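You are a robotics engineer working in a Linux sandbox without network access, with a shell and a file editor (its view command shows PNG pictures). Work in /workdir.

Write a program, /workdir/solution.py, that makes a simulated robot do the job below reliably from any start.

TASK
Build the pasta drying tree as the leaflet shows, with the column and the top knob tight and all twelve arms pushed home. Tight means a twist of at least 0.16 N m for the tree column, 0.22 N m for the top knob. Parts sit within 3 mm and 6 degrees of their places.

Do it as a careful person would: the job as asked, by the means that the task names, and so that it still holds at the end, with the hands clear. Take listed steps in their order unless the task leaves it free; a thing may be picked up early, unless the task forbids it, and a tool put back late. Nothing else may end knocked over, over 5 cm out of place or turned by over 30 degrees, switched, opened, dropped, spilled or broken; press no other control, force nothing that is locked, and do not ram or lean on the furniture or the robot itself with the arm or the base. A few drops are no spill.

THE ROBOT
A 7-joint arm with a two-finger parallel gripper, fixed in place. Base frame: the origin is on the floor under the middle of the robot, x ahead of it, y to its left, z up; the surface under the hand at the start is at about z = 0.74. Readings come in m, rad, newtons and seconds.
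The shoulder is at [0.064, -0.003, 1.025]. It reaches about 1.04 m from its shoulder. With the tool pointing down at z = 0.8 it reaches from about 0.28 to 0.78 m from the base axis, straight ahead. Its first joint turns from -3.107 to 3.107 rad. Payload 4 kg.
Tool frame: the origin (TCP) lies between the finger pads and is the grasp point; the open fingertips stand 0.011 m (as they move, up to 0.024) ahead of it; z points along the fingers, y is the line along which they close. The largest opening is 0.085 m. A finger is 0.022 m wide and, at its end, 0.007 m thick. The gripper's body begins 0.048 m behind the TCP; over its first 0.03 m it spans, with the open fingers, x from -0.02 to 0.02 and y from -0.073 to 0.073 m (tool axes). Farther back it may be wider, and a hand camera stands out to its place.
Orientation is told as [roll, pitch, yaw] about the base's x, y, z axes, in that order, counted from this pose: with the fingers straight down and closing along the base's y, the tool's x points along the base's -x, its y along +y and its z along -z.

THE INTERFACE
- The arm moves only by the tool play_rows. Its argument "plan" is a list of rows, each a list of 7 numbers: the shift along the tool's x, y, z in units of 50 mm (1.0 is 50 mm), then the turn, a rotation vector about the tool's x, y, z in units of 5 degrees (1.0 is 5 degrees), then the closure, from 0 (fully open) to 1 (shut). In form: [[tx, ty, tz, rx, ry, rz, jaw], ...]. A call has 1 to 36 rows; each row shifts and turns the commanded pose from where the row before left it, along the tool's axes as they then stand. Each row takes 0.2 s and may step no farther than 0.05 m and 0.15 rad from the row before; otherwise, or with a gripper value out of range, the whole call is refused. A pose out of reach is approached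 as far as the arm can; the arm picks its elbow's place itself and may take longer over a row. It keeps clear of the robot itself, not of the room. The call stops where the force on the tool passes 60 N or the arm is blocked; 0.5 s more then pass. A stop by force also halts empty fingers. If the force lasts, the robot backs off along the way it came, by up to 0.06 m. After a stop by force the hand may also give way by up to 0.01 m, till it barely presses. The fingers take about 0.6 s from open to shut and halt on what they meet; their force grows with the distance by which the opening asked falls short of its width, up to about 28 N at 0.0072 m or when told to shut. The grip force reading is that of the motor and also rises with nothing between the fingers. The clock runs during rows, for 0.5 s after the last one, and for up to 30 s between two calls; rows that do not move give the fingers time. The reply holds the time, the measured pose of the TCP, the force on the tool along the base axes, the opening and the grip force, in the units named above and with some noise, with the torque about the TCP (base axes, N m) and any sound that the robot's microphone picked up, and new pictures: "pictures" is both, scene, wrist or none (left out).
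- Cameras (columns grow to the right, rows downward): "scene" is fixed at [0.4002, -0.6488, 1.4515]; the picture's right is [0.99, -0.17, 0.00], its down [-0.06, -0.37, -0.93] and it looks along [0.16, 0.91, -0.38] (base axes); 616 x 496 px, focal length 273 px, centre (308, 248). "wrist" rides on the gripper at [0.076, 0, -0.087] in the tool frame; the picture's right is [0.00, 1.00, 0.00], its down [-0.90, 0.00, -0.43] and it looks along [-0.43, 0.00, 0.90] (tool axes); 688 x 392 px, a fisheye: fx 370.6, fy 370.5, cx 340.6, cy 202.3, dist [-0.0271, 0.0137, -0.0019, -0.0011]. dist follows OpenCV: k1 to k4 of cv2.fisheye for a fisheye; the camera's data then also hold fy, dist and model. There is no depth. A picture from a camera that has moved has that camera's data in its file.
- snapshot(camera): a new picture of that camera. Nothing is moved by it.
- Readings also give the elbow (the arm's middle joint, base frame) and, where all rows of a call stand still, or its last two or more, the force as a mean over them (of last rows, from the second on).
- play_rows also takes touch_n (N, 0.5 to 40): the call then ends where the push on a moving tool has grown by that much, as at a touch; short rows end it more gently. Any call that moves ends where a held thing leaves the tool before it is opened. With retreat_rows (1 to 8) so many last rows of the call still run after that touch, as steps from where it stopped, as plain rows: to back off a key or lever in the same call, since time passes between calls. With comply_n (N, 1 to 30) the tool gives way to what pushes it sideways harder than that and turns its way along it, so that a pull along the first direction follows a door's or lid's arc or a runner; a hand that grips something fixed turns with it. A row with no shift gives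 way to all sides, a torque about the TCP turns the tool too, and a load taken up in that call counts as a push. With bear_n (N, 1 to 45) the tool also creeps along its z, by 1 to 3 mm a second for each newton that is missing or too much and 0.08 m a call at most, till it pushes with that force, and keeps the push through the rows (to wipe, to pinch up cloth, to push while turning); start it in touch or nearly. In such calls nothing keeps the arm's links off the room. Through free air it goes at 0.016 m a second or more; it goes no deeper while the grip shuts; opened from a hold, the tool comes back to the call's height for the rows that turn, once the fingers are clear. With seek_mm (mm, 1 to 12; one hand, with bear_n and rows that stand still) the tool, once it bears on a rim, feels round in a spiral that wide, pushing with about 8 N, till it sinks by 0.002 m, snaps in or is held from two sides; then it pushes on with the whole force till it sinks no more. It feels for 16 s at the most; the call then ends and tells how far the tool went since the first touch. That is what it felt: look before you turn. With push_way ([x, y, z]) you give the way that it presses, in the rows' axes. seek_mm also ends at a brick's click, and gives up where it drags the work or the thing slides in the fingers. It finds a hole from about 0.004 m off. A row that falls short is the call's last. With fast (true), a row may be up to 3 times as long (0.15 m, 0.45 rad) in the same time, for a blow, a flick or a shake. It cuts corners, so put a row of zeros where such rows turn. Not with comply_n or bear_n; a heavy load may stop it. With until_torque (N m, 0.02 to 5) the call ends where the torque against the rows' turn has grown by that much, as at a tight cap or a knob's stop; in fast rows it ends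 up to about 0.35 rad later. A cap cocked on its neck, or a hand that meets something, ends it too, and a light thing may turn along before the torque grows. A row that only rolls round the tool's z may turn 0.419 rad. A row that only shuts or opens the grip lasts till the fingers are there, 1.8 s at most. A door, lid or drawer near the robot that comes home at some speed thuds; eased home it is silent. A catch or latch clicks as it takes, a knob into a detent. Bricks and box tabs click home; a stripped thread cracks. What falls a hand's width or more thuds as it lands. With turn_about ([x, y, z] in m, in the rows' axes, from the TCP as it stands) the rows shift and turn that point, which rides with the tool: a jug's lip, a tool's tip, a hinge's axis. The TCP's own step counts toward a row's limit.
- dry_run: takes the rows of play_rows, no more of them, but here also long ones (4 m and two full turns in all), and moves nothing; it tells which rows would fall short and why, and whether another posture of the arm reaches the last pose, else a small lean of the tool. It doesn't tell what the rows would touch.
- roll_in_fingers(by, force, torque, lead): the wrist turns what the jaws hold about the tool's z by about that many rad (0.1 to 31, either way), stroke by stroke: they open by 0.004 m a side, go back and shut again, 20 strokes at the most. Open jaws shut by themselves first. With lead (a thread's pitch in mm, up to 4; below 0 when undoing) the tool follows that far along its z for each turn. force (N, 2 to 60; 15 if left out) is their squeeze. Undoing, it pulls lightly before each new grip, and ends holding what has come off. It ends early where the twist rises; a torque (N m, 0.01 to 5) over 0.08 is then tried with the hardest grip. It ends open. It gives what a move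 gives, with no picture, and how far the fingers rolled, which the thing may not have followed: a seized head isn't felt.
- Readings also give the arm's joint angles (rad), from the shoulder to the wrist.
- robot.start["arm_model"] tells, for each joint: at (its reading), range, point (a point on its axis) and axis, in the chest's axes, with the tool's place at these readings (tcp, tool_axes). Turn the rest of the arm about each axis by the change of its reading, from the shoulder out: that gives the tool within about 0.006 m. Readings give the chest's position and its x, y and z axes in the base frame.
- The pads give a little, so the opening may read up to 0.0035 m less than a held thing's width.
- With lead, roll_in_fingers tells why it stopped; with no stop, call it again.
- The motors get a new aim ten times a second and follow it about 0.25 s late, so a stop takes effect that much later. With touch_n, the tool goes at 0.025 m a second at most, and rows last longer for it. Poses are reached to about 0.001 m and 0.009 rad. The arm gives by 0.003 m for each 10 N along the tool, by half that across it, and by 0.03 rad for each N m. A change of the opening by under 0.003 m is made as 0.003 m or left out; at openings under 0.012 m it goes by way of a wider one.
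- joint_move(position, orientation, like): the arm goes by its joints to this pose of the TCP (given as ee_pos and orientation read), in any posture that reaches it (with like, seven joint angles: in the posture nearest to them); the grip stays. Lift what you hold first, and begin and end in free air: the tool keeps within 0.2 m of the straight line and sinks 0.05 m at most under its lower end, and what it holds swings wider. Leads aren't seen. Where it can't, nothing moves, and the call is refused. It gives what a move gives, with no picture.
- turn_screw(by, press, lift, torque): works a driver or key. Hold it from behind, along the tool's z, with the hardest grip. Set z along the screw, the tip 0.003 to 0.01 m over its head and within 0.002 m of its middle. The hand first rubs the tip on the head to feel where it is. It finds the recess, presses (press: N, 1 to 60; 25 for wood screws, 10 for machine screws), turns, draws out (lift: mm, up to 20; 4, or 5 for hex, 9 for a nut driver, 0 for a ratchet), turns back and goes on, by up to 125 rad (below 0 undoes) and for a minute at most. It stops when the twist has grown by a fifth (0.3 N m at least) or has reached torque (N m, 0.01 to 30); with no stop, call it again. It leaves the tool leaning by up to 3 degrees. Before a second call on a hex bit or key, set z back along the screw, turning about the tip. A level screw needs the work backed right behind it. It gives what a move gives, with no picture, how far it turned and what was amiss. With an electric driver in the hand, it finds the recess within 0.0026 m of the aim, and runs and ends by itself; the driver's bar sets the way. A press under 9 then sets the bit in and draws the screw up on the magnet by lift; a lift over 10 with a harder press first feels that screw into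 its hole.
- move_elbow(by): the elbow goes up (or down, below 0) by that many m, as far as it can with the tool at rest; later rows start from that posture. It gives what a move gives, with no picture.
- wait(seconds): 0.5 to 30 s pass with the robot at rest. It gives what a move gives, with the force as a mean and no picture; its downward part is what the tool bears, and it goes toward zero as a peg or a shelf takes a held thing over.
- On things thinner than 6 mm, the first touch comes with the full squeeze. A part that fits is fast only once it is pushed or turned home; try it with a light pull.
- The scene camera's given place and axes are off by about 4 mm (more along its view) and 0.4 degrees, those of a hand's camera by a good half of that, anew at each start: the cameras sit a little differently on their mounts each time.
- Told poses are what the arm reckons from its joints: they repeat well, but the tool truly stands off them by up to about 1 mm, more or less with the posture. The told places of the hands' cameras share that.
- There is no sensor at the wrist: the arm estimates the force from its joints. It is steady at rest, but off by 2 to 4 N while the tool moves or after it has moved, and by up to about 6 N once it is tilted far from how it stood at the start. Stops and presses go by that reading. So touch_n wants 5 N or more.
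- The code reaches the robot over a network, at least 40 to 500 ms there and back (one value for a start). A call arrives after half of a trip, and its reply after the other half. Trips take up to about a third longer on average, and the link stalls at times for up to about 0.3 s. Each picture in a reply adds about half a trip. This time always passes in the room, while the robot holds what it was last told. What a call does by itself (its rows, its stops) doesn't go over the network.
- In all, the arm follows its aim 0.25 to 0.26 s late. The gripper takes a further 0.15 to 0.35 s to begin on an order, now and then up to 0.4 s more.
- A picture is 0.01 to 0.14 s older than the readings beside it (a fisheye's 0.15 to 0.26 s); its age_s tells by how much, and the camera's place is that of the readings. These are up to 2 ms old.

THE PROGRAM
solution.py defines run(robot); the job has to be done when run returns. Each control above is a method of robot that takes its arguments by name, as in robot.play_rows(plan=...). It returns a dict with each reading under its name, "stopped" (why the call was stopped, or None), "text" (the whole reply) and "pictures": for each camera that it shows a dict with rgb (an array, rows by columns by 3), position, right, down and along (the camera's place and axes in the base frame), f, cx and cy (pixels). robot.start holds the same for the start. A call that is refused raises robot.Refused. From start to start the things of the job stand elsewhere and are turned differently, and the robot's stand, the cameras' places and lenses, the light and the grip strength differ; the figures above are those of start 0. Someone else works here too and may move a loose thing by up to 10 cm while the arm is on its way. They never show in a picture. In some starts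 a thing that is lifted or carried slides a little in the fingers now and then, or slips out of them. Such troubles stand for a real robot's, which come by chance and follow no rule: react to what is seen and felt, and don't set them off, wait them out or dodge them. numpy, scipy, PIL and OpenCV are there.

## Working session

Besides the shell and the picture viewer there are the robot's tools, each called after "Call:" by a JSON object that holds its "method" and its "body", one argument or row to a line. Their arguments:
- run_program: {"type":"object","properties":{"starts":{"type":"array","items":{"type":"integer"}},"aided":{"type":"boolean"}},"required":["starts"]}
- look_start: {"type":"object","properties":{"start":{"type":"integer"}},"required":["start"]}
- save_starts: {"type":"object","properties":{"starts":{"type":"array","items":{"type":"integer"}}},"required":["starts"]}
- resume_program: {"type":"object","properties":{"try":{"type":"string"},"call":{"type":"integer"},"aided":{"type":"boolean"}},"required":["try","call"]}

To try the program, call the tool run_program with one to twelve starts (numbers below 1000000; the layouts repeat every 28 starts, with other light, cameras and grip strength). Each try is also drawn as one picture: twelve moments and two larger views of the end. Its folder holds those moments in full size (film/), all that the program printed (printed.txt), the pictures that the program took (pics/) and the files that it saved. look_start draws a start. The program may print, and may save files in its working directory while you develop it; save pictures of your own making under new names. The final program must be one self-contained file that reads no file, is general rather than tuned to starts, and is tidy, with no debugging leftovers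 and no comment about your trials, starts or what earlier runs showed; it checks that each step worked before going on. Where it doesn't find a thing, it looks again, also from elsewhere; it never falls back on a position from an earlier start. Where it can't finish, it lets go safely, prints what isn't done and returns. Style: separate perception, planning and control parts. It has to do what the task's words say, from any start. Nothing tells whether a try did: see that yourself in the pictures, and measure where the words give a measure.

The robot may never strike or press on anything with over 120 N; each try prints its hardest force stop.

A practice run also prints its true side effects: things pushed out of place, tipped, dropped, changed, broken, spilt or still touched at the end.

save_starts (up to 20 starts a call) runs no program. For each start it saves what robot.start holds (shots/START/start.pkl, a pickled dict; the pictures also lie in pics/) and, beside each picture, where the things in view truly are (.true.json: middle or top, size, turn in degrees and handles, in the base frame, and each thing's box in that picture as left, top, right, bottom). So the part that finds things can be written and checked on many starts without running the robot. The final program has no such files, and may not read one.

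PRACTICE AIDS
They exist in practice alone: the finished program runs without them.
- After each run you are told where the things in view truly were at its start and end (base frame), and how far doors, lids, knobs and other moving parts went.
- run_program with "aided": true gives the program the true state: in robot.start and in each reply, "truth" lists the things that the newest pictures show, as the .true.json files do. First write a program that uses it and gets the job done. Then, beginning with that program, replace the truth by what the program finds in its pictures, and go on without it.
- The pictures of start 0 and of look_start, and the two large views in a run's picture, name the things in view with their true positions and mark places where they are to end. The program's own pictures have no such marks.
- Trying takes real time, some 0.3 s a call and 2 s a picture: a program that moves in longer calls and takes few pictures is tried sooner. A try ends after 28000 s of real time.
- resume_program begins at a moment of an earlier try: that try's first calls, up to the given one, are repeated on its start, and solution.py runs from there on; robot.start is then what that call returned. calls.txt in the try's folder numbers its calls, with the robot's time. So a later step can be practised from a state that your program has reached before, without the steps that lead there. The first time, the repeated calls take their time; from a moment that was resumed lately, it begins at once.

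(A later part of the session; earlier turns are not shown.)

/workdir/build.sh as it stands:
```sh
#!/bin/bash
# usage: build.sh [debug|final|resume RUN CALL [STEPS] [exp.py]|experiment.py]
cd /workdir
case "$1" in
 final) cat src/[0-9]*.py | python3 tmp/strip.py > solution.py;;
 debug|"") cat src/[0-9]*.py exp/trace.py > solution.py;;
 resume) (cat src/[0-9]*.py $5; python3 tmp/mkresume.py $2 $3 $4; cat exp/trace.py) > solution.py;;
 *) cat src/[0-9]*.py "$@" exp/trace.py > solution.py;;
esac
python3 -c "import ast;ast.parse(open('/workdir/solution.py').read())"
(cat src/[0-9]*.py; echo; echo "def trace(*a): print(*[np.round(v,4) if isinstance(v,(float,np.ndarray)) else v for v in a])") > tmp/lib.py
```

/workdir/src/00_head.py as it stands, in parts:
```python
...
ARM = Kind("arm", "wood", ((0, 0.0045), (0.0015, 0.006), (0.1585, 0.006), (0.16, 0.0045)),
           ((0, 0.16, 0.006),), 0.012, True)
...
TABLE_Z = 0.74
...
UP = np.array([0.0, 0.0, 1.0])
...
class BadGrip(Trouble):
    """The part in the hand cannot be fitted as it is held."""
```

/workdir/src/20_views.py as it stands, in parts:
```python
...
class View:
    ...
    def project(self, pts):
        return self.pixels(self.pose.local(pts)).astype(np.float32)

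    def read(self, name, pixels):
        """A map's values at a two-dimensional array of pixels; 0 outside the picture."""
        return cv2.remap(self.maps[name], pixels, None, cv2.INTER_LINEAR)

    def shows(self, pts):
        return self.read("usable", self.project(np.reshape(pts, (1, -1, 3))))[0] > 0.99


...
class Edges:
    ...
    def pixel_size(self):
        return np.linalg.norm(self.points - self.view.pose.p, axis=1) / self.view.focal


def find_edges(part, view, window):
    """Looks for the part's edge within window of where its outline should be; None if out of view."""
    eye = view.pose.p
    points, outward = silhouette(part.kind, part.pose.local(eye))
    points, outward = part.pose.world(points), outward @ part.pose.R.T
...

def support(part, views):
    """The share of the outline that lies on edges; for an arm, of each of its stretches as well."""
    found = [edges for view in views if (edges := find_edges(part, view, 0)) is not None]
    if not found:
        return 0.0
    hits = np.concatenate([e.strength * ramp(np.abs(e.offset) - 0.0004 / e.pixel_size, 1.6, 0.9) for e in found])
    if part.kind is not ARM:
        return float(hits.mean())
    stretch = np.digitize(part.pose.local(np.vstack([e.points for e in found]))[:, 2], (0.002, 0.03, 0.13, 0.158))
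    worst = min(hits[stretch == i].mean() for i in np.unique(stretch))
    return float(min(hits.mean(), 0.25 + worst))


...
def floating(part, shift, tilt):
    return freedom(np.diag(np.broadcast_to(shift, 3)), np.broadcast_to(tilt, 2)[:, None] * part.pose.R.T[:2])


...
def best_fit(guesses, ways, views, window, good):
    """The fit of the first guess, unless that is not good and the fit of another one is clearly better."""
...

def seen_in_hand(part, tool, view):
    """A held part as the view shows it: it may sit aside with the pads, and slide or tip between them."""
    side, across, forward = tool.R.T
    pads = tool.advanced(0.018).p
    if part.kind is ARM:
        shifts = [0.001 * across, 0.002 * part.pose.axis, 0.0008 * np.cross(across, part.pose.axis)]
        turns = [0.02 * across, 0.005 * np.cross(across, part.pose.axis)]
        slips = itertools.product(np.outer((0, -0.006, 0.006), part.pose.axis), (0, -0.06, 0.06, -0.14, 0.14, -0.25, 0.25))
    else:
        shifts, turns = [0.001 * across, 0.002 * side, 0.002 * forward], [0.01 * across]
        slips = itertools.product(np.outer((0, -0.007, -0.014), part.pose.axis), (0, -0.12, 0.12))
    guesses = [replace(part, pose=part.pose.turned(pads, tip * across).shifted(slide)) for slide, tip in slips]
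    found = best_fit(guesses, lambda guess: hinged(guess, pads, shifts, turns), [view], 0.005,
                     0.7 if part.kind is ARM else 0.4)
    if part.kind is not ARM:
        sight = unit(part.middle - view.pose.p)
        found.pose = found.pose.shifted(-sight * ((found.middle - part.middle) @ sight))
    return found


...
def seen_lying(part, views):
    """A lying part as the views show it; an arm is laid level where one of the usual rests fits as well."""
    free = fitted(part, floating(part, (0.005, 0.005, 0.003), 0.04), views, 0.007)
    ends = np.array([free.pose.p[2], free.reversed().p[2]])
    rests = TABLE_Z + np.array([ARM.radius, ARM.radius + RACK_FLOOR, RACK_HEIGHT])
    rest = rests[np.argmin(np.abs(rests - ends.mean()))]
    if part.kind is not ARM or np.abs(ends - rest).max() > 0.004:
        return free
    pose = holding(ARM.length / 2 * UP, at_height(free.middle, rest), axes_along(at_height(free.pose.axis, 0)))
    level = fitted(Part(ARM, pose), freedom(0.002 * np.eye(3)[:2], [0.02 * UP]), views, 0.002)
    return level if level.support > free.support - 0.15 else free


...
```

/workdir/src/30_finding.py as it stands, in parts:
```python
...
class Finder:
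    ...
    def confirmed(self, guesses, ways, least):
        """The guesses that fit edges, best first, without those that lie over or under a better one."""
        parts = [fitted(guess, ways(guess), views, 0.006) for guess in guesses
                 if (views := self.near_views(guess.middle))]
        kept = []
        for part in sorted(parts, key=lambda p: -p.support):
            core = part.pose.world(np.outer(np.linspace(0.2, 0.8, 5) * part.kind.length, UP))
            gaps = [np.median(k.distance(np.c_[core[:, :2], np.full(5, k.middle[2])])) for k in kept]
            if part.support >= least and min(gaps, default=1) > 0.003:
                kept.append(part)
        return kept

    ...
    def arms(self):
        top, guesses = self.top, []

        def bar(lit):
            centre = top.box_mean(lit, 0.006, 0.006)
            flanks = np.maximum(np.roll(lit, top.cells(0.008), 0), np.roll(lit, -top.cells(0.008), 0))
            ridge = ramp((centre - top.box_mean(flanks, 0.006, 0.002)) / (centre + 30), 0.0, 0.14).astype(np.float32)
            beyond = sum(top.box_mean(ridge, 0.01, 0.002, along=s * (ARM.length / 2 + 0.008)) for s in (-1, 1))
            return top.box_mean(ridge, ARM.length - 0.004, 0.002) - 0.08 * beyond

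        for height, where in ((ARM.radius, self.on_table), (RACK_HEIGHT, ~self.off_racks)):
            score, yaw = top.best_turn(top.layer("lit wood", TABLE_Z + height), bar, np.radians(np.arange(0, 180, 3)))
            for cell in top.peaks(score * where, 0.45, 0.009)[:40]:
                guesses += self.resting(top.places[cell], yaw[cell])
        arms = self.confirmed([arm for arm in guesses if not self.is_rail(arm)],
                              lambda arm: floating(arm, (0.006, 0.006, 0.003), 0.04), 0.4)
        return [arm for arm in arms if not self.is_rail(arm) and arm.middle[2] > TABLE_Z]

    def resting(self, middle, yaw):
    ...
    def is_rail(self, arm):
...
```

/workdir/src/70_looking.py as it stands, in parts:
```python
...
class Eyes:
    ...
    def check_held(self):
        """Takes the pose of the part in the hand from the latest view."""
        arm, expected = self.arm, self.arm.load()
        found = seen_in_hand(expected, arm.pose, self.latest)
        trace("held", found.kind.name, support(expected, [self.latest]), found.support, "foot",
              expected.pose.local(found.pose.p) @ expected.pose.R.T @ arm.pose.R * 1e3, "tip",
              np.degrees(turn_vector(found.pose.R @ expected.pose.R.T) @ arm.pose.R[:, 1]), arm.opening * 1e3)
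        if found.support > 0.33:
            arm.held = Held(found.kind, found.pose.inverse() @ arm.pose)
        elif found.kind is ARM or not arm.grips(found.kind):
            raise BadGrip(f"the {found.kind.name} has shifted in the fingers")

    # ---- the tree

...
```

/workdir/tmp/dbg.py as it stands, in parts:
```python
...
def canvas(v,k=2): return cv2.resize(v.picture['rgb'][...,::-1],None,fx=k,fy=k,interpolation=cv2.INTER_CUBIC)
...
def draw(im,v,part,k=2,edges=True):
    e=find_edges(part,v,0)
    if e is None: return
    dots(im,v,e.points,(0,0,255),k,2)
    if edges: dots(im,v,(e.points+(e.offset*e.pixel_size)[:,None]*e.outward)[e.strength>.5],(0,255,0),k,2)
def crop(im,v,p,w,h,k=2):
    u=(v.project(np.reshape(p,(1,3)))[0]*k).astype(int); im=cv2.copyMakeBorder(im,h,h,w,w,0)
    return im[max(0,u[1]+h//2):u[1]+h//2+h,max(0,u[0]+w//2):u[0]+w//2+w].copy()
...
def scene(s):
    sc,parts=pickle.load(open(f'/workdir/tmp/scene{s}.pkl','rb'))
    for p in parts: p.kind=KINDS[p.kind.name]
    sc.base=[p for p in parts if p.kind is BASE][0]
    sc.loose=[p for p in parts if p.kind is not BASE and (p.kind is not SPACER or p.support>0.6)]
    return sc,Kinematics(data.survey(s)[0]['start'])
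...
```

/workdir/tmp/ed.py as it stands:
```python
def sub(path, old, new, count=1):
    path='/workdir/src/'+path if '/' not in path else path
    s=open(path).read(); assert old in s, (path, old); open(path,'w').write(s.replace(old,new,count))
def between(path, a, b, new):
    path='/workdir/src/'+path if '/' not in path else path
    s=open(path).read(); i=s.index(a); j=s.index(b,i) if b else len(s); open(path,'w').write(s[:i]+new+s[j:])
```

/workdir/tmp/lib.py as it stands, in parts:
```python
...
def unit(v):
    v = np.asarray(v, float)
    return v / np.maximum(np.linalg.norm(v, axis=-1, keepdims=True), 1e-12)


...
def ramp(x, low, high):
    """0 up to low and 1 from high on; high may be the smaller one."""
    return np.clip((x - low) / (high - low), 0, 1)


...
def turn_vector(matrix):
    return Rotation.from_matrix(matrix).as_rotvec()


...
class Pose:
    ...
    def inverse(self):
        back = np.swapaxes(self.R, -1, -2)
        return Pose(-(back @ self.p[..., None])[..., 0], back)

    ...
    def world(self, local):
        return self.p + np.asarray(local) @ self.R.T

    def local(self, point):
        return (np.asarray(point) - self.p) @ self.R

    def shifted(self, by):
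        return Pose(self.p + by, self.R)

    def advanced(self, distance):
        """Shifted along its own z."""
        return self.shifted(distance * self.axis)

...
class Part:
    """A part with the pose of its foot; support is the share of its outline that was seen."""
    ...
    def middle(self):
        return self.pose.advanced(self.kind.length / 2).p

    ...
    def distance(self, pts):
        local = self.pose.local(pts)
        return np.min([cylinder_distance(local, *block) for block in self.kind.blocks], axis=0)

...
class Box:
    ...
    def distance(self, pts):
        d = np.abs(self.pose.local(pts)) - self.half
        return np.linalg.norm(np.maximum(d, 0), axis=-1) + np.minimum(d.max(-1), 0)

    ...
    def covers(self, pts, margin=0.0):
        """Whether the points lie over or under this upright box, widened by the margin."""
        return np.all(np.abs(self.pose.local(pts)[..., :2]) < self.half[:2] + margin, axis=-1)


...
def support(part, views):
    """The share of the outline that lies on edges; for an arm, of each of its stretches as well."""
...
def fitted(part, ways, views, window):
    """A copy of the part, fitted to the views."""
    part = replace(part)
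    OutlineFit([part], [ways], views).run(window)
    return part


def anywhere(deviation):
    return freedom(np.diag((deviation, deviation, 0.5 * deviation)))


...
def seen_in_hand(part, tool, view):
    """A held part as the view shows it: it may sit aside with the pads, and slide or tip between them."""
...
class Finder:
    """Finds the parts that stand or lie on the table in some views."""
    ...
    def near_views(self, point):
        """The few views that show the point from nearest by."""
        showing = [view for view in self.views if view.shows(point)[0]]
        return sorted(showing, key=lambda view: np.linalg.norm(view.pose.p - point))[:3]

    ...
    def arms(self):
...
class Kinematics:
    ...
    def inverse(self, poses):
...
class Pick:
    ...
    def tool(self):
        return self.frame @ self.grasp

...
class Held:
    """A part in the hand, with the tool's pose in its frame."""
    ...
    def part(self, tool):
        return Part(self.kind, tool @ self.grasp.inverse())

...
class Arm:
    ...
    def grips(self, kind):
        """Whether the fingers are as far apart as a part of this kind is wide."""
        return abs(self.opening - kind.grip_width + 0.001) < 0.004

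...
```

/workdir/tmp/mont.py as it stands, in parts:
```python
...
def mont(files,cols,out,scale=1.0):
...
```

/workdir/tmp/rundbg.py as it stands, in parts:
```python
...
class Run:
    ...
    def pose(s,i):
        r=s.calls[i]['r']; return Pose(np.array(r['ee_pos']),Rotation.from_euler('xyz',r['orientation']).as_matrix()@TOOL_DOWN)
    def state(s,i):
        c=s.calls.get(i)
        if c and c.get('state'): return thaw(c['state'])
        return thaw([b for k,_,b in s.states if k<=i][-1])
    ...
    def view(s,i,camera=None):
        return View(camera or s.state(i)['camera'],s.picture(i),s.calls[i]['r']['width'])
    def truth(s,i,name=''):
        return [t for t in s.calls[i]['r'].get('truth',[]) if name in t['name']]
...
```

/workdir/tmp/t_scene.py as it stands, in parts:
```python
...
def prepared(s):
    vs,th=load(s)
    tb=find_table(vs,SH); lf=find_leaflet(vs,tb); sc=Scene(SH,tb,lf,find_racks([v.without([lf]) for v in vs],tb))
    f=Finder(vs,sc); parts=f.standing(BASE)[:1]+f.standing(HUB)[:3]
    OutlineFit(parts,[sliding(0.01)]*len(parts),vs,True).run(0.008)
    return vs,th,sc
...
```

```bash
cd /workdir && cat > tmp/t_hand.py <<'E'
import sys,time; sys.path.insert(0,'/workdir/tmp')
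from rundbg import *
lib.trace=lambda *a:None
for name in sys.argv[1:]:
    r=Run(name); print(name)
    for i in r.pics:
        st=r.state(i)
        if not st or not st['held']: continue
        h=st['held']; tool=r.pose(i); part=h.part(tool); v=r.view(i); t0=time.time()
        f=seen_in_hand(part,tool,v); dt=time.time()-t0
        lat=tool.R[:,1]; on=np.cross(lat,UP); on*=np.sign(on@tool.R[:,0]); B=np.array([on,lat,UP])
        ts=[t for t in r.truth(i) if h.kind.name in t['name'].split()[-1] and np.linalg.norm(t['centre']-part.middle)<.02]
        d=B@(np.array(ts[0]['centre'])-part.middle)*1e3 if ts else None
        print(i,f'{h.kind.name:7s} sup {support(part,[v]):.2f} {f.support:.2f} mid',(B@(f.middle-part.middle)*1e3).round(1),'tip',(B@(f.pose.p-part.pose.p)*1e3).round(1),'pitch %.1f'%np.degrees(turn_vector(f.pose.R@part.pose.R.T)@lat),'true',None if d is None else (d.round(1),ts[0]['tilt']),'%.2fs'%dt)
E
python3 tmp/t_hand.py 041_start0 041_start2 041_start3
```

```text
041_start0
38 column  sup 0.59 0.96 mid [ 1.5 -0.3  2.4] tip [ 2.2 -0.3  2.4] pitch 0.3 true None 0.02s
78 hub     sup 0.39 0.86 mid [ 0.1 -0.2 -0.9] tip [ 0.2 -0.2 -0.9] pitch 0.2 true (array([-0. , -1.3, -0.9]), 0) 0.01s
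93 spacer  sup 0.86 1.00 mid [ 0.1 -0.1 -0.3] tip [ 0.  -0.1 -0.3] pitch -0.1 true (array([-0.2, -0.8, -0.7]), 1) 0.01s
132 hub     sup 0.73 1.00 mid [0.6 0.4 0.1] tip [0.6 0.4 0.1] pitch -0.0 true (array([ 0.6,  0.8, -0.3]), 0) 0.01s
149 spacer  sup 1.00 1.00 mid [ 0.   0.4 -0.1] tip [ 0.1  0.4 -0.1] pitch 0.2 true (array([-0.9,  0.8,  0.2]), 0) 0.01s
169 hub     sup 0.39 0.49 mid [-0.1  0.3  0.5] tip [-0.1  0.3  0.5] pitch 0.0 true (array([-0.6,  0.8,  0.1]), 0) 0.01s
183 spacer  sup 0.30 1.00 mid [-0.3  0.4  1. ] tip [-0.3  0.4  1. ] pitch 0.0 true (array([-0.6,  0.8,  0.5]), 0) 0.01s
212 knob    sup 0.30 0.83 mid [-1.1  0.1  0.9] tip [-1.1  0.1  0.9] pitch -0.1 true None 0.02s
251 arm     sup 0.87 0.90 mid [-0.   0.3 -0.1] tip [-0.1  0.4 -0.2] pitch 0.1 true (array([-1.4,  0.5, -0.2]), 123) 0.02s
270 arm     sup 0.92 0.91 mid [-0.4  0.   0.2] tip [-0.3  0.   0.2] pitch -0.0 true (array([-1.1, -0.6,  1. ]), 29) 0.02s
041_start2
41 column  sup 0.47 0.92 mid [1.6 0.8 2.7] tip [2.5 0.8 2.7] pitch 0.3 true None 0.02s
124 hub     sup 0.28 0.54 mid [-0.2 -0.3  0.7] tip [-0.2 -0.3  0.7] pitch -0.2 true (array([ 0.8,  0.1, -0. ]), 0) 0.01s
138 spacer  sup 1.00 1.00 mid [ 0.  -0.4 -0.1] tip [ 0.  -0.4 -0.1] pitch -0.1 true (array([ 2.8,  0.2, -0.7]), 0) 0.01s
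155 hub     sup 0.13 0.52 mid [-0.2 -0.3  0.8] tip [-0.3 -0.3  0.8] pitch -0.2 true (array([ 0.3,  0.5, -0.2]), 0) 0.01s
175 spacer  sup 1.00 1.00 mid [-0.1 -0.3  0.2] tip [-0.  -0.3  0.2] pitch 0.2 true (array([ 1.5,  0.1, -0. ]), 0) 0.01s
197 hub     sup 0.32 0.71 mid [-0.4 -0.1  0.6] tip [-0.3 -0.1  0.6] pitch 0.3 true (array([-0.3,  0.2,  0.1]), 0) 0.01s
233 spacer  sup 0.66 1.00 mid [-0.2 -0.3  0.7] tip [-0.2 -0.3  0.7] pitch 0.1 true (array([1.2, 0.5, 0.1]), 0) 0.01s
251 knob    sup 0.85 0.87 mid [-0.2  0.1  0.5] tip [-0.2  0.1  0.5] pitch -0.0 true None 0.02s
421 arm     sup 0.31 1.00 mid [-1.  -0.3  0.5] tip [-1.  -0.4  0.6] pitch -0.0 true (array([-1. , -0.4, -0.2]), 29) 0.02s
440 arm     sup 0.25 0.95 mid [-2.  -0.5  0.8] tip [-2.2 -0.5  0.1] pitch 0.5 true (array([0.1, 0.3, 2.4]), 20) 0.02s
473 arm     sup 0.25 0.95 mid [-1.4 -0.6  0.6] tip [-1.5 -1.1  0.1] pitch 0.4 true (array([ 0.7, -0.2,  1.8]), 20) 0.02s
492 arm     sup 0.34 0.92 mid [-0.3  0.8  0.2] tip [-0.8  0.7 -0.5] pitch 0.6 true (array([ 1.1,  0.3, -0.1]), 35) 0.02s
526 arm     sup 0.75 0.75 mid [-0.2  0.4 -0. ] tip [-0.   0.3  0.2] pitch -0.2 true (array([ 0.2,  0.5, -1.5]), 29) 0.02s
545 arm     sup 0.95 0.93 mid [-0.3  0.   0.1] tip [-0.5 -0.1 -0.4] pitch 0.4 true (array([ 0.3, -0.4, -0. ]), 30) 0.02s
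565 arm     sup 0.66 0.96 mid [ 0.5  0.5 -0.3] tip [0.8 0.1 0.2] pitch -0.4 true None 0.02s
585 arm     sup 0.75 0.79 mid [ 0.4 -0.5 -0.3] tip [ 0.5 -0.7 -0.2] pitch -0.1 true (array([ 1.4,  0.1, -1.1]), 29) 0.02s
605 arm     sup 0.89 0.93 mid [-0.6 -0.   0.4] tip [-0.3 -0.   0.9] pitch -0.4 true None 0.02s
624 arm     sup 0.25 0.89 mid [-2.2 -0.2  0.9] tip [-2.4 -0.4  0.5] pitch 0.3 true (array([ 1.8, -0.3,  3.5]), 20) 0.02s
646 arm     sup 0.69 0.92 mid [-0.7 -0.4  0.3] tip [-1.3 -0.5 -0.8] pitch 0.9 true (array([-0.7, -0. , -0.5]), 30) 0.02s
671 arm     sup 0.34 0.71 mid [ 4.4  0.6 -3.9] tip [ 1.8  0.4 -8.9] pitch 4.0 true None 0.28s
694 arm     sup 0.37 0.80 mid [-0.2  0.7  0.1] tip [-0.1  0.5  0.3] pitch -0.2 true (array([ 0.9, -0.1, -0.9]), 21) 0.02s
041_start3
37 column  sup 0.63 0.88 mid [ 1.7 -0.2  3. ] tip [ 2.4 -0.2  3. ] pitch 0.3 true None 0.02s
78 hub     sup 0.35 0.81 mid [ 0.2 -0.4 -1.1] tip [ 0.4 -0.4 -1.1] pitch 0.8 true (array([ 2.2, -0.2, -0.6]), 0) 0.01s
92 spacer  sup 0.81 0.90 mid [-0.1  0.1  0.4] tip [-0.1  0.1  0.4] pitch -0.3 true (array([1.5, 0.3, 0. ]), 0) 0.01s
108 hub     sup 0.04 1.00 mid [3.2 0.8 0.5] tip [3.1 0.8 0.5] pitch -0.1 true (array([3.3, 0.3, 0.6]), 2) 0.01s
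150 spacer  sup 1.00 1.00 mid [-0.1  0.3  0.3] tip [-0.1  0.3  0.3] pitch 0.1 true (array([ 1.9, -0.1, -0.1]), 0) 0.01s
164 hub     sup 0.12 0.47 mid [-0.3 -0.2  0.9] tip [-0.3 -0.2  0.9] pitch -0.1 true (array([ 0.7, -0.2, -0.4]), 0) 0.01s
178 spacer  sup 1.00 1.00 mid [-0.1  0.5  0.2] tip [-0.   0.5  0.2] pitch 0.2 true (array([2.2, 0. , 0.3]), 0) 0.01s
230 knob    sup 0.81 0.87 mid [ 0.1  0.  -0.2] tip [ 0.1  0.  -0.2] pitch -0.1 true None 0.02s
395 arm     sup 0.81 1.00 mid [-0.3  0.7  0.1] tip [-0.   0.8  0.6] pitch -0.4 true (array([-0.5, -0. , -0.3]), 30) 0.02s
```

```bash
cd /workdir && cat > tmp/t_7.py <<'E'
import sys; sys.path.insert(0,'/workdir/tmp')
from t_scene import *
ims=[]
for s in (7,9,8,3):
    vs,th,sc=prepared(s); f=Finder(vs,sc); ps=f.arms(); p=ps[-1]
    for v in f.near_views(p.middle)[:2]:
        im=canvas(v); draw(im,v,p); ims.append(crop(im,v,p.middle,420,420))
mont(ims,4,'/workdir/tmp/a.png',1)
E
python3 tmp/t_7.py
```

```text
(no output)
```

View /workdir/tmp/a.png

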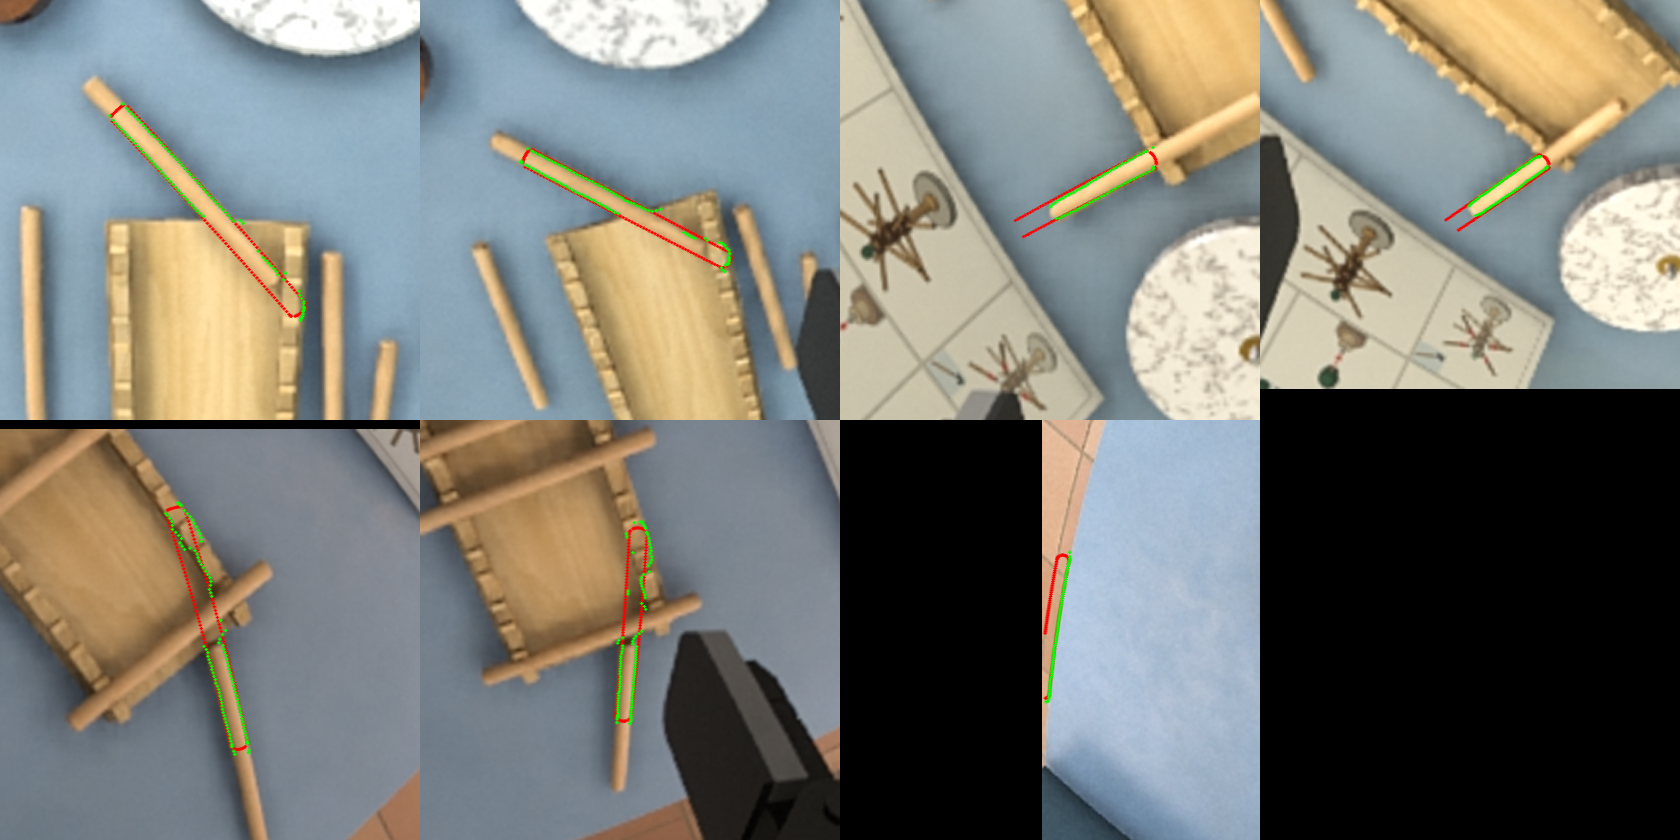

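```bash
cd /workdir && cat > tmp/t_col.py <<'E'
import sys,time; sys.path.insert(0,'/workdir/tmp')
from rundbg import *
lib.trace=lambda *a:None
ims=[]
for name,i in (('041_start0',38),('041_start2',41)):
    r=Run(name); st=r.state(i); h=st['held']; tool=r.pose(i); part=h.part(tool); v=r.view(i)
    f=fitted(part,anywhere(.002),[v],.005); print((f.pose.p-part.pose.p)*1e3, unit(part.pose.p-v.pose.p))
    for p in (part,f):
        im=canvas(v,2); draw(im,v,p,2); ims.append(crop(im,v,part.pose.advanced(.04).p,700,700,2))
mont(ims,2,'/workdir/tmp/a.png',0.9)
E
python3 tmp/t_col.py
```

```text
[-1.4936  1.8877  1.3833] [ 0.437  -0.7496 -0.497 ]
[2.3542 2.4423 1.1315] [-0.4326 -0.7563 -0.4908]
```

View /workdir/tmp/a.png

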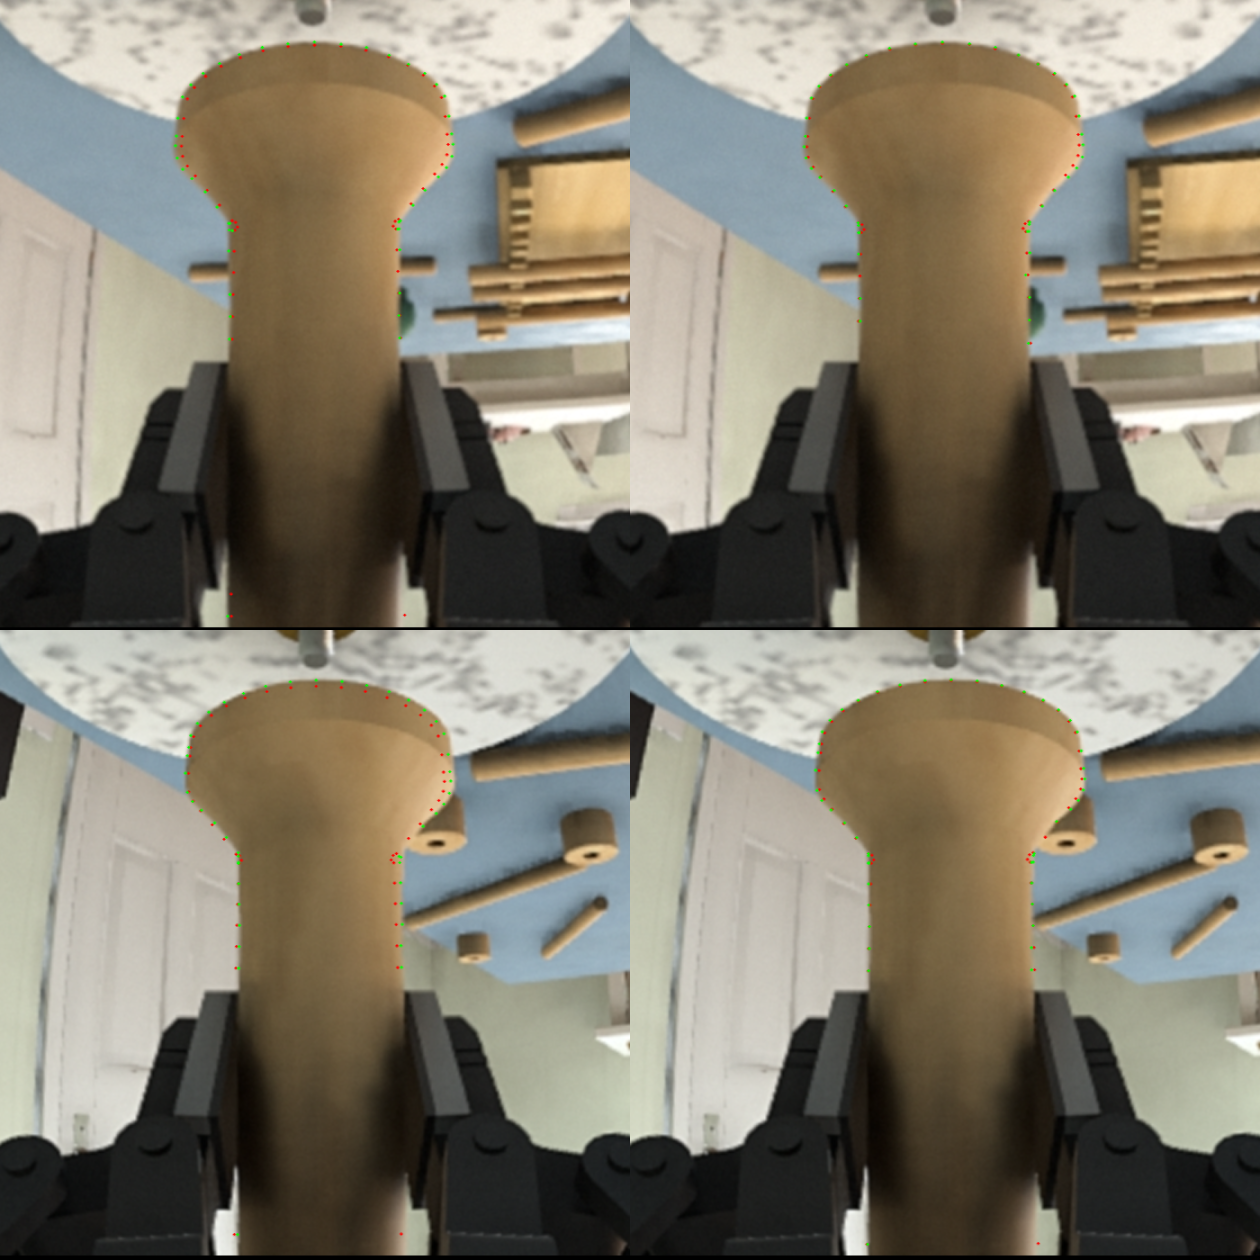

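```bash
cd /workdir && python3 - <<'E'
import sys; sys.path.insert(0,'/workdir/tmp')
from ed import *
sub('20_views.py','''        sight = unit(part.middle - view.pose.p)
        found.pose = found.pose.shifted(-sight * ((found.middle - part.middle) @ sight))
''','''        sight = unit(part.pose.advanced(0.012).p - view.pose.p)
        found.pose = found.pose.shifted(-sight * ((found.pose.p - part.pose.p) @ sight))
''')
sub('20_views.py','''    free = fitted(part, floating(part, (0.005, 0.005, 0.003), 0.04), views, 0.007)
    ends''','''    free = fitted_lengthwise(part, lambda guess: floating(guess, (0.005, 0.005, 0.003), 0.04), views)
    ends''')
sub('20_views.py','''def seen_in_hand(''','''def fitted_lengthwise(part, ways, views):
    """A fitted copy of the part; for an arm whose sides fit but not its ends, places along it are tried too."""
    first = fitted(part, ways(part), views, 0.006)
    if part.kind is not ARM or not 0.24 < first.support < 0.65:
        return first
    slid = [replace(first, pose=first.pose.advanced(by)) for by in np.outer(np.arange(1, 7), (-0.009, 0.009)).flat]
    slid = sorted(slid, key=lambda guess: -support(guess, views, 0.005))[:3]
    return best_fit([first] + slid, ways, views, 0.006, 0.7)


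def seen_in_hand(''')
between('20_views.py','def support(part, views):','    if part.kind is not ARM:','''def support(part, views, slack=0.0):
    """The share of the outline that lies on edges, give or take slack; for an arm, of each stretch as well."""
    found = [edges for view in views if (edges := find_edges(part, view, slack)) is not None]
    if not found:
        return 0.0
    hits = np.concatenate(
        [e.strength * ramp(np.abs(e.offset) - (0.0004 + slack) / e.pixel_size, 1.6, 0.9) for e in found])
''')
between('30_finding.py','        parts = [fitted(guess, ways(guess)','        return kept','''        parts = [fitted_lengthwise(guess, ways, views) for guess in guesses if (views := self.near_views(guess.middle))]
        kept = []
        for part in sorted(parts, key=lambda p: -p.support):
            core = part.pose.world(np.outer(np.linspace(0.1, 0.9, 7) * part.kind.length, UP))
            gaps = [np.sort(k.distance(np.c_[core[:, :2], np.full(7, k.middle[2])]))[2] for k in kept]
            if part.support >= least and min(gaps, default=1) > 0.001:
                kept.append(part)
''')
sub('70_looking.py','''        if found.support > 0.33:
            arm.held = Held(found.kind, found.pose.inverse() @ arm.pose)
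        elif found.kind is ARM or not arm.grips(found.kind):
            raise BadGrip(f"the {found.kind.name} has shifted in the fingers")
''','''        if found.support > 0.33:
            arm.held = Held(found.kind, found.pose.inverse() @ arm.pose)
        astray = np.linalg.norm(expected.pose.local([found.pose.p, found.middle])[:, :2], axis=1).max()
        if not arm.grips(found.kind) or found.kind is ARM and (found.support <= 0.33 or astray > 0.0035):
            raise BadGrip(f"the {found.kind.name} has shifted in the fingers")
''')
E
./build.sh;  python3 tmp/t_hand.py 041_start0 | head -4; python3 tmp/t_scene.py "range(14)"
```

```text
041_start0
38 column  sup 0.59 0.96 mid [-0.9 -0.3  0.3] tip [-0.1 -0.3  0.3] pitch 0.3 true None 0.02s
78 hub     sup 0.39 0.86 mid [ 0.1 -0.2 -0.9] tip [ 0.1 -0.2 -0.9] pitch 0.2 true (array([-0. , -1.3, -0.9]), 0) 0.01s
93 spacer  sup 0.86 1.00 mid [ 0.1 -0.1 -0.3] tip [ 0.1 -0.1 -0.3] pitch -0.1 true (array([-0.2, -0.8, -0.7]), 1) 0.01s
0 3s 24s racks 2 16 [1.3 0.8 1.2]  b1:98 c1:94 h3:100,100,98 s3:95,91,91 k1:100 a12:71,69,68
1 3s 16s racks 2 16 [0.8 1.1 0.7]  b1:88 c1:95 h3:100,98,89 s3:98,97,96 k1:100 a12:85,84,83
2 2s 18s racks 2 16 [1.  1.4 1.3]  b1:93 c1:88 h3:99,98,98 s3:95,93,91 k1:99 a12:82,81,79
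3 3s 22s racks 2 16 [0.8 0.8 1. ]  b1:98 c1:93 h3:100,100,99 s3:94,91,87 k1:100 a13:78,74,68,60
4 3s 21s racks 2 16 [1.5 0.9 0.9]  b1:96 c1:95 h3:100,100,100 s3:94,94,87 k1:100 a12:74,69,68
5 2s 13s racks 2 16 [0.5 0.9 0.8]  b1:91 c1:86 h3:100,100,99 s3:96,95,92 k1:100 a12:77,68,63
6 2s 16s racks 2 16 [1.4 1.3 0.8]  b1:92 c1:91 h3:100,100,98 s3:95,93,92 k1:100 a12:79,74,46
7 3s 15s racks 2 16 [1.2 0.5 1.4]  b1:97 c1:96 h3:100,100,98 s3:93,92,89 k1:100 a12:78,69,52
     MISS drying arm [0.387, 0.431, 0.75] [-23.   2.   2.]
8 2s 23s racks 2 16 [0.5 0.6 1. ]  b1:95 c1:98 h3:100,99,98 s3:93,92,91 k1:99 a13:72,68,64,54
9 2s 10s racks 2 16 [1.6 1.  0.6]  b1:98 c1:96 h3:98,98,81 s3:95,94,94 k1:100 a13:90,76,73,65
10 3s 19s racks 2 16 [0.5 0.7 1.2]  b1:99 c1:94 h3:100,99,99 s3:97,89,88 k1:100 a12:67,62,62
11 2s 22s racks 2 16 [1.2 1.2 0.9]  b1:100 c1:96 h3:99,98,97 s3:97,93,91 k1:99 a12:77,74,71
12 2s 24s racks 2 16 [0.7 0.4 1.2]  b1:98 c1:97 h3:100,99,94 s3:96,94,91 k1:93 a13:77,76,70,40
13 2s 13s racks 2 16 [0.5 0.3 0.9]  b1:98 c1:100 h3:99,99,98 s3:93,91,89 k1:100 a12:76,76,71
```

```bash
cd /workdir && python3 - <<'E'
import sys; sys.path.insert(0,'/workdir/tmp')
from ed import *
between('20_views.py','def fitted_lengthwise(','def seen_in_hand(','''def lengthwise_shift(arm, views, reach=0.08, step=0.002):
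    """How far to slide an arm along itself onto the stretch that has its colour and its side edges."""
    marks = np.arange(-reach, ARM.length + reach, step)
    bar = Part(replace(ARM, profile=((marks[0], ARM.radius), (marks[-1], ARM.radius))), arm.pose)
    core, evidence = arm.pose.world(np.outer(marks, UP)), np.zeros(len(marks))
    for view in views:
        evidence -= 2 * view.shows(core) * (1 - view.read("wood", view.project(core[None]))[0])
        if edges := find_edges(bar, view, 0):
            np.add.at(evidence, np.argmin(np.abs(arm.pose.local(edges.points)[:, 2:] - marks), 1), edges.hits - 0.3)
    totals = np.convolve(evidence, np.ones(round(ARM.length / step)), "valid")
    shifts = marks[:len(totals)]
    return shifts[np.argmax(totals - 60 * np.abs(shifts))]


def fitted_lengthwise(part, ways, views):
    """A fitted copy of the part; an arm whose sides fit but not its ends is tried further along as well."""
    first = fitted(part, ways(part), views, 0.006)
    if part.kind is ARM and 0.24 < first.support < 0.7 and abs(shift := lengthwise_shift(first, views)) > 0.004:
        second = fitted(replace(first, pose=first.pose.advanced(shift)), ways(first), views, 0.005)
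        return second if second.support > first.support - 0.15 else first
    return first


''')
between('20_views.py','def support(part, views, slack','    if part.kind is not ARM:','''def support(part, views):
    """The share of the outline that lies on edges; for an arm, of each of its stretches as well."""
    found = [edges for view in views if (edges := find_edges(part, view, 0)) is not None]
    if not found:
        return 0.0
    hits = np.concatenate([edges.hits for edges in found])
''')
sub('20_views.py','''        return np.linalg.norm(self.points - self.view.pose.p, axis=1) / self.view.focal
''','''        return np.linalg.norm(self.points - self.view.pose.p, axis=1) / self.view.focal

    @property
    def hits(self):
        """For each point, how well it lies on an edge."""
        return self.strength * ramp(np.abs(self.offset) - 0.0004 / self.pixel_size, 1.6, 0.9)
''')
sub('30_finding.py','''        return [arm for arm in arms if not self.is_rail(arm) and arm.middle[2] > TABLE_Z]''','''        return [arm for arm in arms
                if not self.is_rail(arm) and arm.middle[2] > TABLE_Z and self.scene.table.covers(arm.middle, -0.012)]''')
E
./build.sh; python3 tmp/t_scene.py "range(14)"
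```

```text
0 3s 11s racks 2 16 [1.3 0.8 1.2]  b1:98 c1:94 h3:100,100,98 s3:95,91,91 k1:100 a12:71,69,68
1 4s 11s racks 2 16 [0.8 1.1 0.7]  b1:88 c1:95 h3:100,98,89 s3:98,97,96 k1:100 a12:85,84,83
2 3s 10s racks 2 16 [1.  1.4 1.3]  b1:93 c1:88 h3:99,98,98 s3:95,93,91 k1:99 a12:82,81,79
3 3s 10s racks 2 16 [0.9 0.7 1.2]  b1:98 c1:93 h3:100,100,99 s3:94,91,87 k1:100 a12:78,74,68
4 3s 10s racks 2 16 [1.6 0.9 1.6]  b1:96 c1:95 h3:100,100,100 s3:94,94,87 k1:100 a12:71,69,68
5 2s 7s racks 2 16 [0.5 0.9 0.8]  b1:91 c1:86 h3:100,100,99 s3:96,95,92 k1:100 a12:77,68,63
6 2s 8s racks 2 16 [1.5 1.5 0.7]  b1:92 c1:91 h3:100,100,98 s3:95,93,92 k1:100 a12:79,74,54
7 2s 7s racks 2 16 [1.2 0.5 1.1]  b1:97 c1:96 h3:100,100,98 s3:93,92,89 k1:100 a13:78,70,68,53
8 2s 9s racks 2 16 [0.5 0.6 1. ]  b1:95 c1:98 h3:100,99,98 s3:93,92,91 k1:99 a13:72,68,64,52
9 2s 6s racks 2 16 [1.7 1.1 0.7]  b1:98 c1:96 h3:98,98,81 s3:95,94,94 k1:100 a12:90,76,73
10 2s 8s racks 2 16 [0.5 0.7 1.2]  b1:99 c1:94 h3:100,99,99 s3:97,89,88 k1:100 a12:67,62,60
11 2s 10s racks 2 16 [1.2 1.2 0.9]  b1:100 c1:96 h3:99,98,97 s3:97,93,91 k1:99 a12:77,74,71
12 2s 10s racks 2 16 [0.7 0.5 1.2]  b1:98 c1:97 h3:100,99,94 s3:96,94,91 k1:93 a12:77,76,70
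13 2s 8s racks 2 16 [0.5 0.3 0.9]  b1:98 c1:100 h3:99,99,98 s3:93,91,89 k1:100 a12:77,75,71
```

Call:
{"method": "run_program", "body": {
  "starts": [4,5],
  "aided": true
}}

```text
start 4: the program ran to its end; ended at 1854 s after 748 calls; force stops 0; side effects: none; picture: runs/042_start4/film.png
truly, at the start (base frame, m): marble base middle [0.578, 0.048, 0.759], turned 8.0 degrees; arm hub middle [0.393, 0.23, 0.754], turned -15.0 degrees; tree spacer middle [0.469, -0.51, 0.75], turned 69.0 degrees; drying arm middle [0.669, 0.547, 0.749], turned 112.0 degrees; drying arm middle [0.357, 0.408, 0.746], turned -81.0 degrees; drying arm middle [0.689, 0.391, 0.762], turned -165.0 degrees; drying arm middle [0.733, 0.334, 0.762], turned 14.0 degrees; arm hub middle [0.499, 0.436, 0.754], turned -110.0 degrees; tree spacer middle [0.573, -0.114, 0.75], turned 96.0 degrees; drying arm middle [0.487, 0.542, 0.746], turned -10.0 degrees; drying arm middle [0.726, 0.245, 0.762], turned -166.0 degrees; drying arm middle [0.692, -0.164, 0.746], turned 175.0 degrees; drying arm middle [0.359, -0.311, 0.746], turned 75.0 degrees; arm hub middle [0.383, 0.082, 0.754], turned -90.0 degrees; tree spacer middle [0.436, -0.058, 0.75], turned 16.0 degrees; drying arm middle [0.637, -0.297, 0.762], turned 20.0 degrees
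truly, at the end (base frame, m): marble base middle [0.577, 0.046, 0.759], turned 6.0 degrees; arm hub middle [0.576, 0.046, 0.946], turned 109.0 degrees; tree spacer middle [0.577, 0.045, 1.018], turned 113.0 degrees; drying arm middle [0.645, -0.013, 0.991], turned 139.0 degrees; drying arm middle [0.543, 0.129, 0.941], turned -67.0 degrees; drying arm middle [0.511, 0.105, 0.989], turned 137.0 degrees; drying arm middle [0.594, 0.133, 0.893], turned -101.0 degrees; arm hub middle [0.577, 0.045, 0.994], turned 49.0 degrees; drying arm middle [0.492, 0.015, 0.941], turned 20.0 degrees; drying arm middle [0.489, 0.056, 0.893], turned 174.0 degrees; drying arm middle [0.562, -0.043, 0.894], turned -100.0 degrees; drying arm middle [0.61, -0.037, 0.941], turned 112.0 degrees; arm hub middle [0.577, 0.045, 0.898], turned 80.0 degrees; drying arm middle [0.666, 0.031, 0.894], turned 171.0 degrees; drying arm middle [0.661, 0.074, 0.941], turned -161.0 degrees; drying arm middle [0.796, -0.198, 0.746], turned -94.0 degrees
Trouble while fitting the top hub: the hub has left the fingers.
Trouble while fitting arm 1 of the top hub: there is no room for the fingers at the arm.
Trouble while fitting arm 4 of the top hub: the arm has left the fingers.
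Trouble while fitting arm 4 of the top hub: no arm is seen where it can be picked up.
Trouble while fitting arm 4 of the top hub: no arm is seen where it can be picked up.
Trouble while fitting arm 4 of the top hub: no arm is seen where it can be picked up.
Trouble while fitting arm 4 of the top hub: no arm is seen where it can be picked up.
Trouble while fitting arm 4 of the top hub: no arm is seen where it can be picked up.
Trouble while fitting arm 4 of the top hub: no arm is seen where it can be picked up.
Not done: fitting arm 4 of the top hub; checking that all arms are home.

start 5: the program ran to its end; ended at 2092 s after 795 calls; force stops 0; side effects: none; picture: runs/042_start5/film.png
truly, at the start (base frame, m): marble base middle [0.447, 0.065, 0.759], turned 3.0 degrees; arm hub middle [0.352, 0.606, 0.754], turned 86.0 degrees; tree spacer middle [0.633, 0.003, 0.75], turned -98.0 degrees; drying arm middle [0.654, 0.354, 0.759], turned 0.0 degrees; drying arm middle [0.413, 0.483, 0.746], turned -2.0 degrees; drying arm middle [0.577, 0.396, 0.762], turned 3.0 degrees; drying arm middle [0.585, 0.537, 0.746], turned -176.0 degrees; arm hub middle [0.407, 0.384, 0.754], turned 86.0 degrees; tree spacer middle [0.363, -0.276, 0.75], turned -80.0 degrees; drying arm middle [0.719, 0.197, 0.746], turned 95.0 degrees; drying arm middle [0.494, 0.262, 0.746], turned 82.0 degrees; drying arm middle [0.394, -0.065, 0.746], turned 165.0 degrees; drying arm middle [0.538, -0.21, 0.752], turned -83.0 degrees; arm hub middle [0.426, 0.255, 0.754], turned -115.0 degrees; tree spacer middle [0.616, -0.078, 0.75], turned 5.0 degrees; drying arm middle [0.693, -0.074, 0.746], turned -106.0 degrees
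truly, at the end (base frame, m): marble base middle [0.446, 0.065, 0.759], turned 4.0 degrees; arm hub middle [0.446, 0.065, 0.994], turned 46.0 degrees; tree spacer middle [0.446, 0.066, 0.922], turned 19.0 degrees; drying arm middle [0.381, 0.128, 0.989], turned -44.0 degrees; drying arm middle [0.51, 0.004, 0.991], turned -43.0 degrees; drying arm middle [0.359, 0.086, 0.894], turned -14.0 degrees; drying arm middle [0.36, 0.041, 0.941], turned -164.0 degrees; arm hub middle [0.446, 0.066, 0.946], turned 16.0 degrees; tree spacer middle [0.446, 0.066, 1.018], turned -20.0 degrees; drying arm middle [0.421, 0.151, 0.941], turned -74.0 degrees; drying arm middle [0.508, 0.13, 0.989], turned 46.0 degrees; drying arm middle [0.533, 0.045, 0.893], turned 167.0 degrees; drying arm middle [0.538, -0.21, 0.752], turned -83.0 degrees; arm hub middle [0.446, 0.066, 0.898], turned 167.0 degrees; tree spacer middle [0.446, 0.066, 0.97], turned 3.0 degrees; drying arm middle [0.47, 0.153, 0.893], turned 74.0 degrees
Trouble while fitting arm 4 of the bottom hub: the arm has shifted in the fingers.
Trouble while fitting arm 4 of the bottom hub: there is no room for the fingers at the arm.
Trouble while fitting arm 4 of the bottom hub: there is no room for the fingers at the arm.
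Trouble while fitting arm 4 of the bottom hub: the arm has shifted in the fingers.
Trouble while fitting arm 4 of the bottom hub: the arm has shifted in the fingers.
Trouble while fitting arm 1 of the middle hub: there is no room for the fingers at the arm.
Trouble while fitting arm 1 of the top hub: the arm has shifted in the fingers.
Trouble while fitting arm 1 of the top hub: there is no room for the fingers at the arm.
Trouble while fitting arm 1 of the top hub: the arm is no longer where it was seen.
Trouble while fitting arm 4 of the top hub: no arm is seen where it can be picked up.
Trouble while fitting arm 4 of the top hub: no arm is seen where it can be picked up.
Trouble while fitting arm 4 of the top hub: no arm is seen where it can be picked up.
Trouble while fitting arm 4 of the top hub: the arm is no longer where it was seen.
Trouble while fitting arm 4 of the top hub: no arm is seen where it can be picked up.
Trouble while fitting arm 4 of the top hub: no arm is seen where it can be picked up.
Trouble while fitting arm 4 of the top hub: no arm is seen where it can be picked up.
Not done: fitting arm 4 of the top hub; checking that all arms are home.
```

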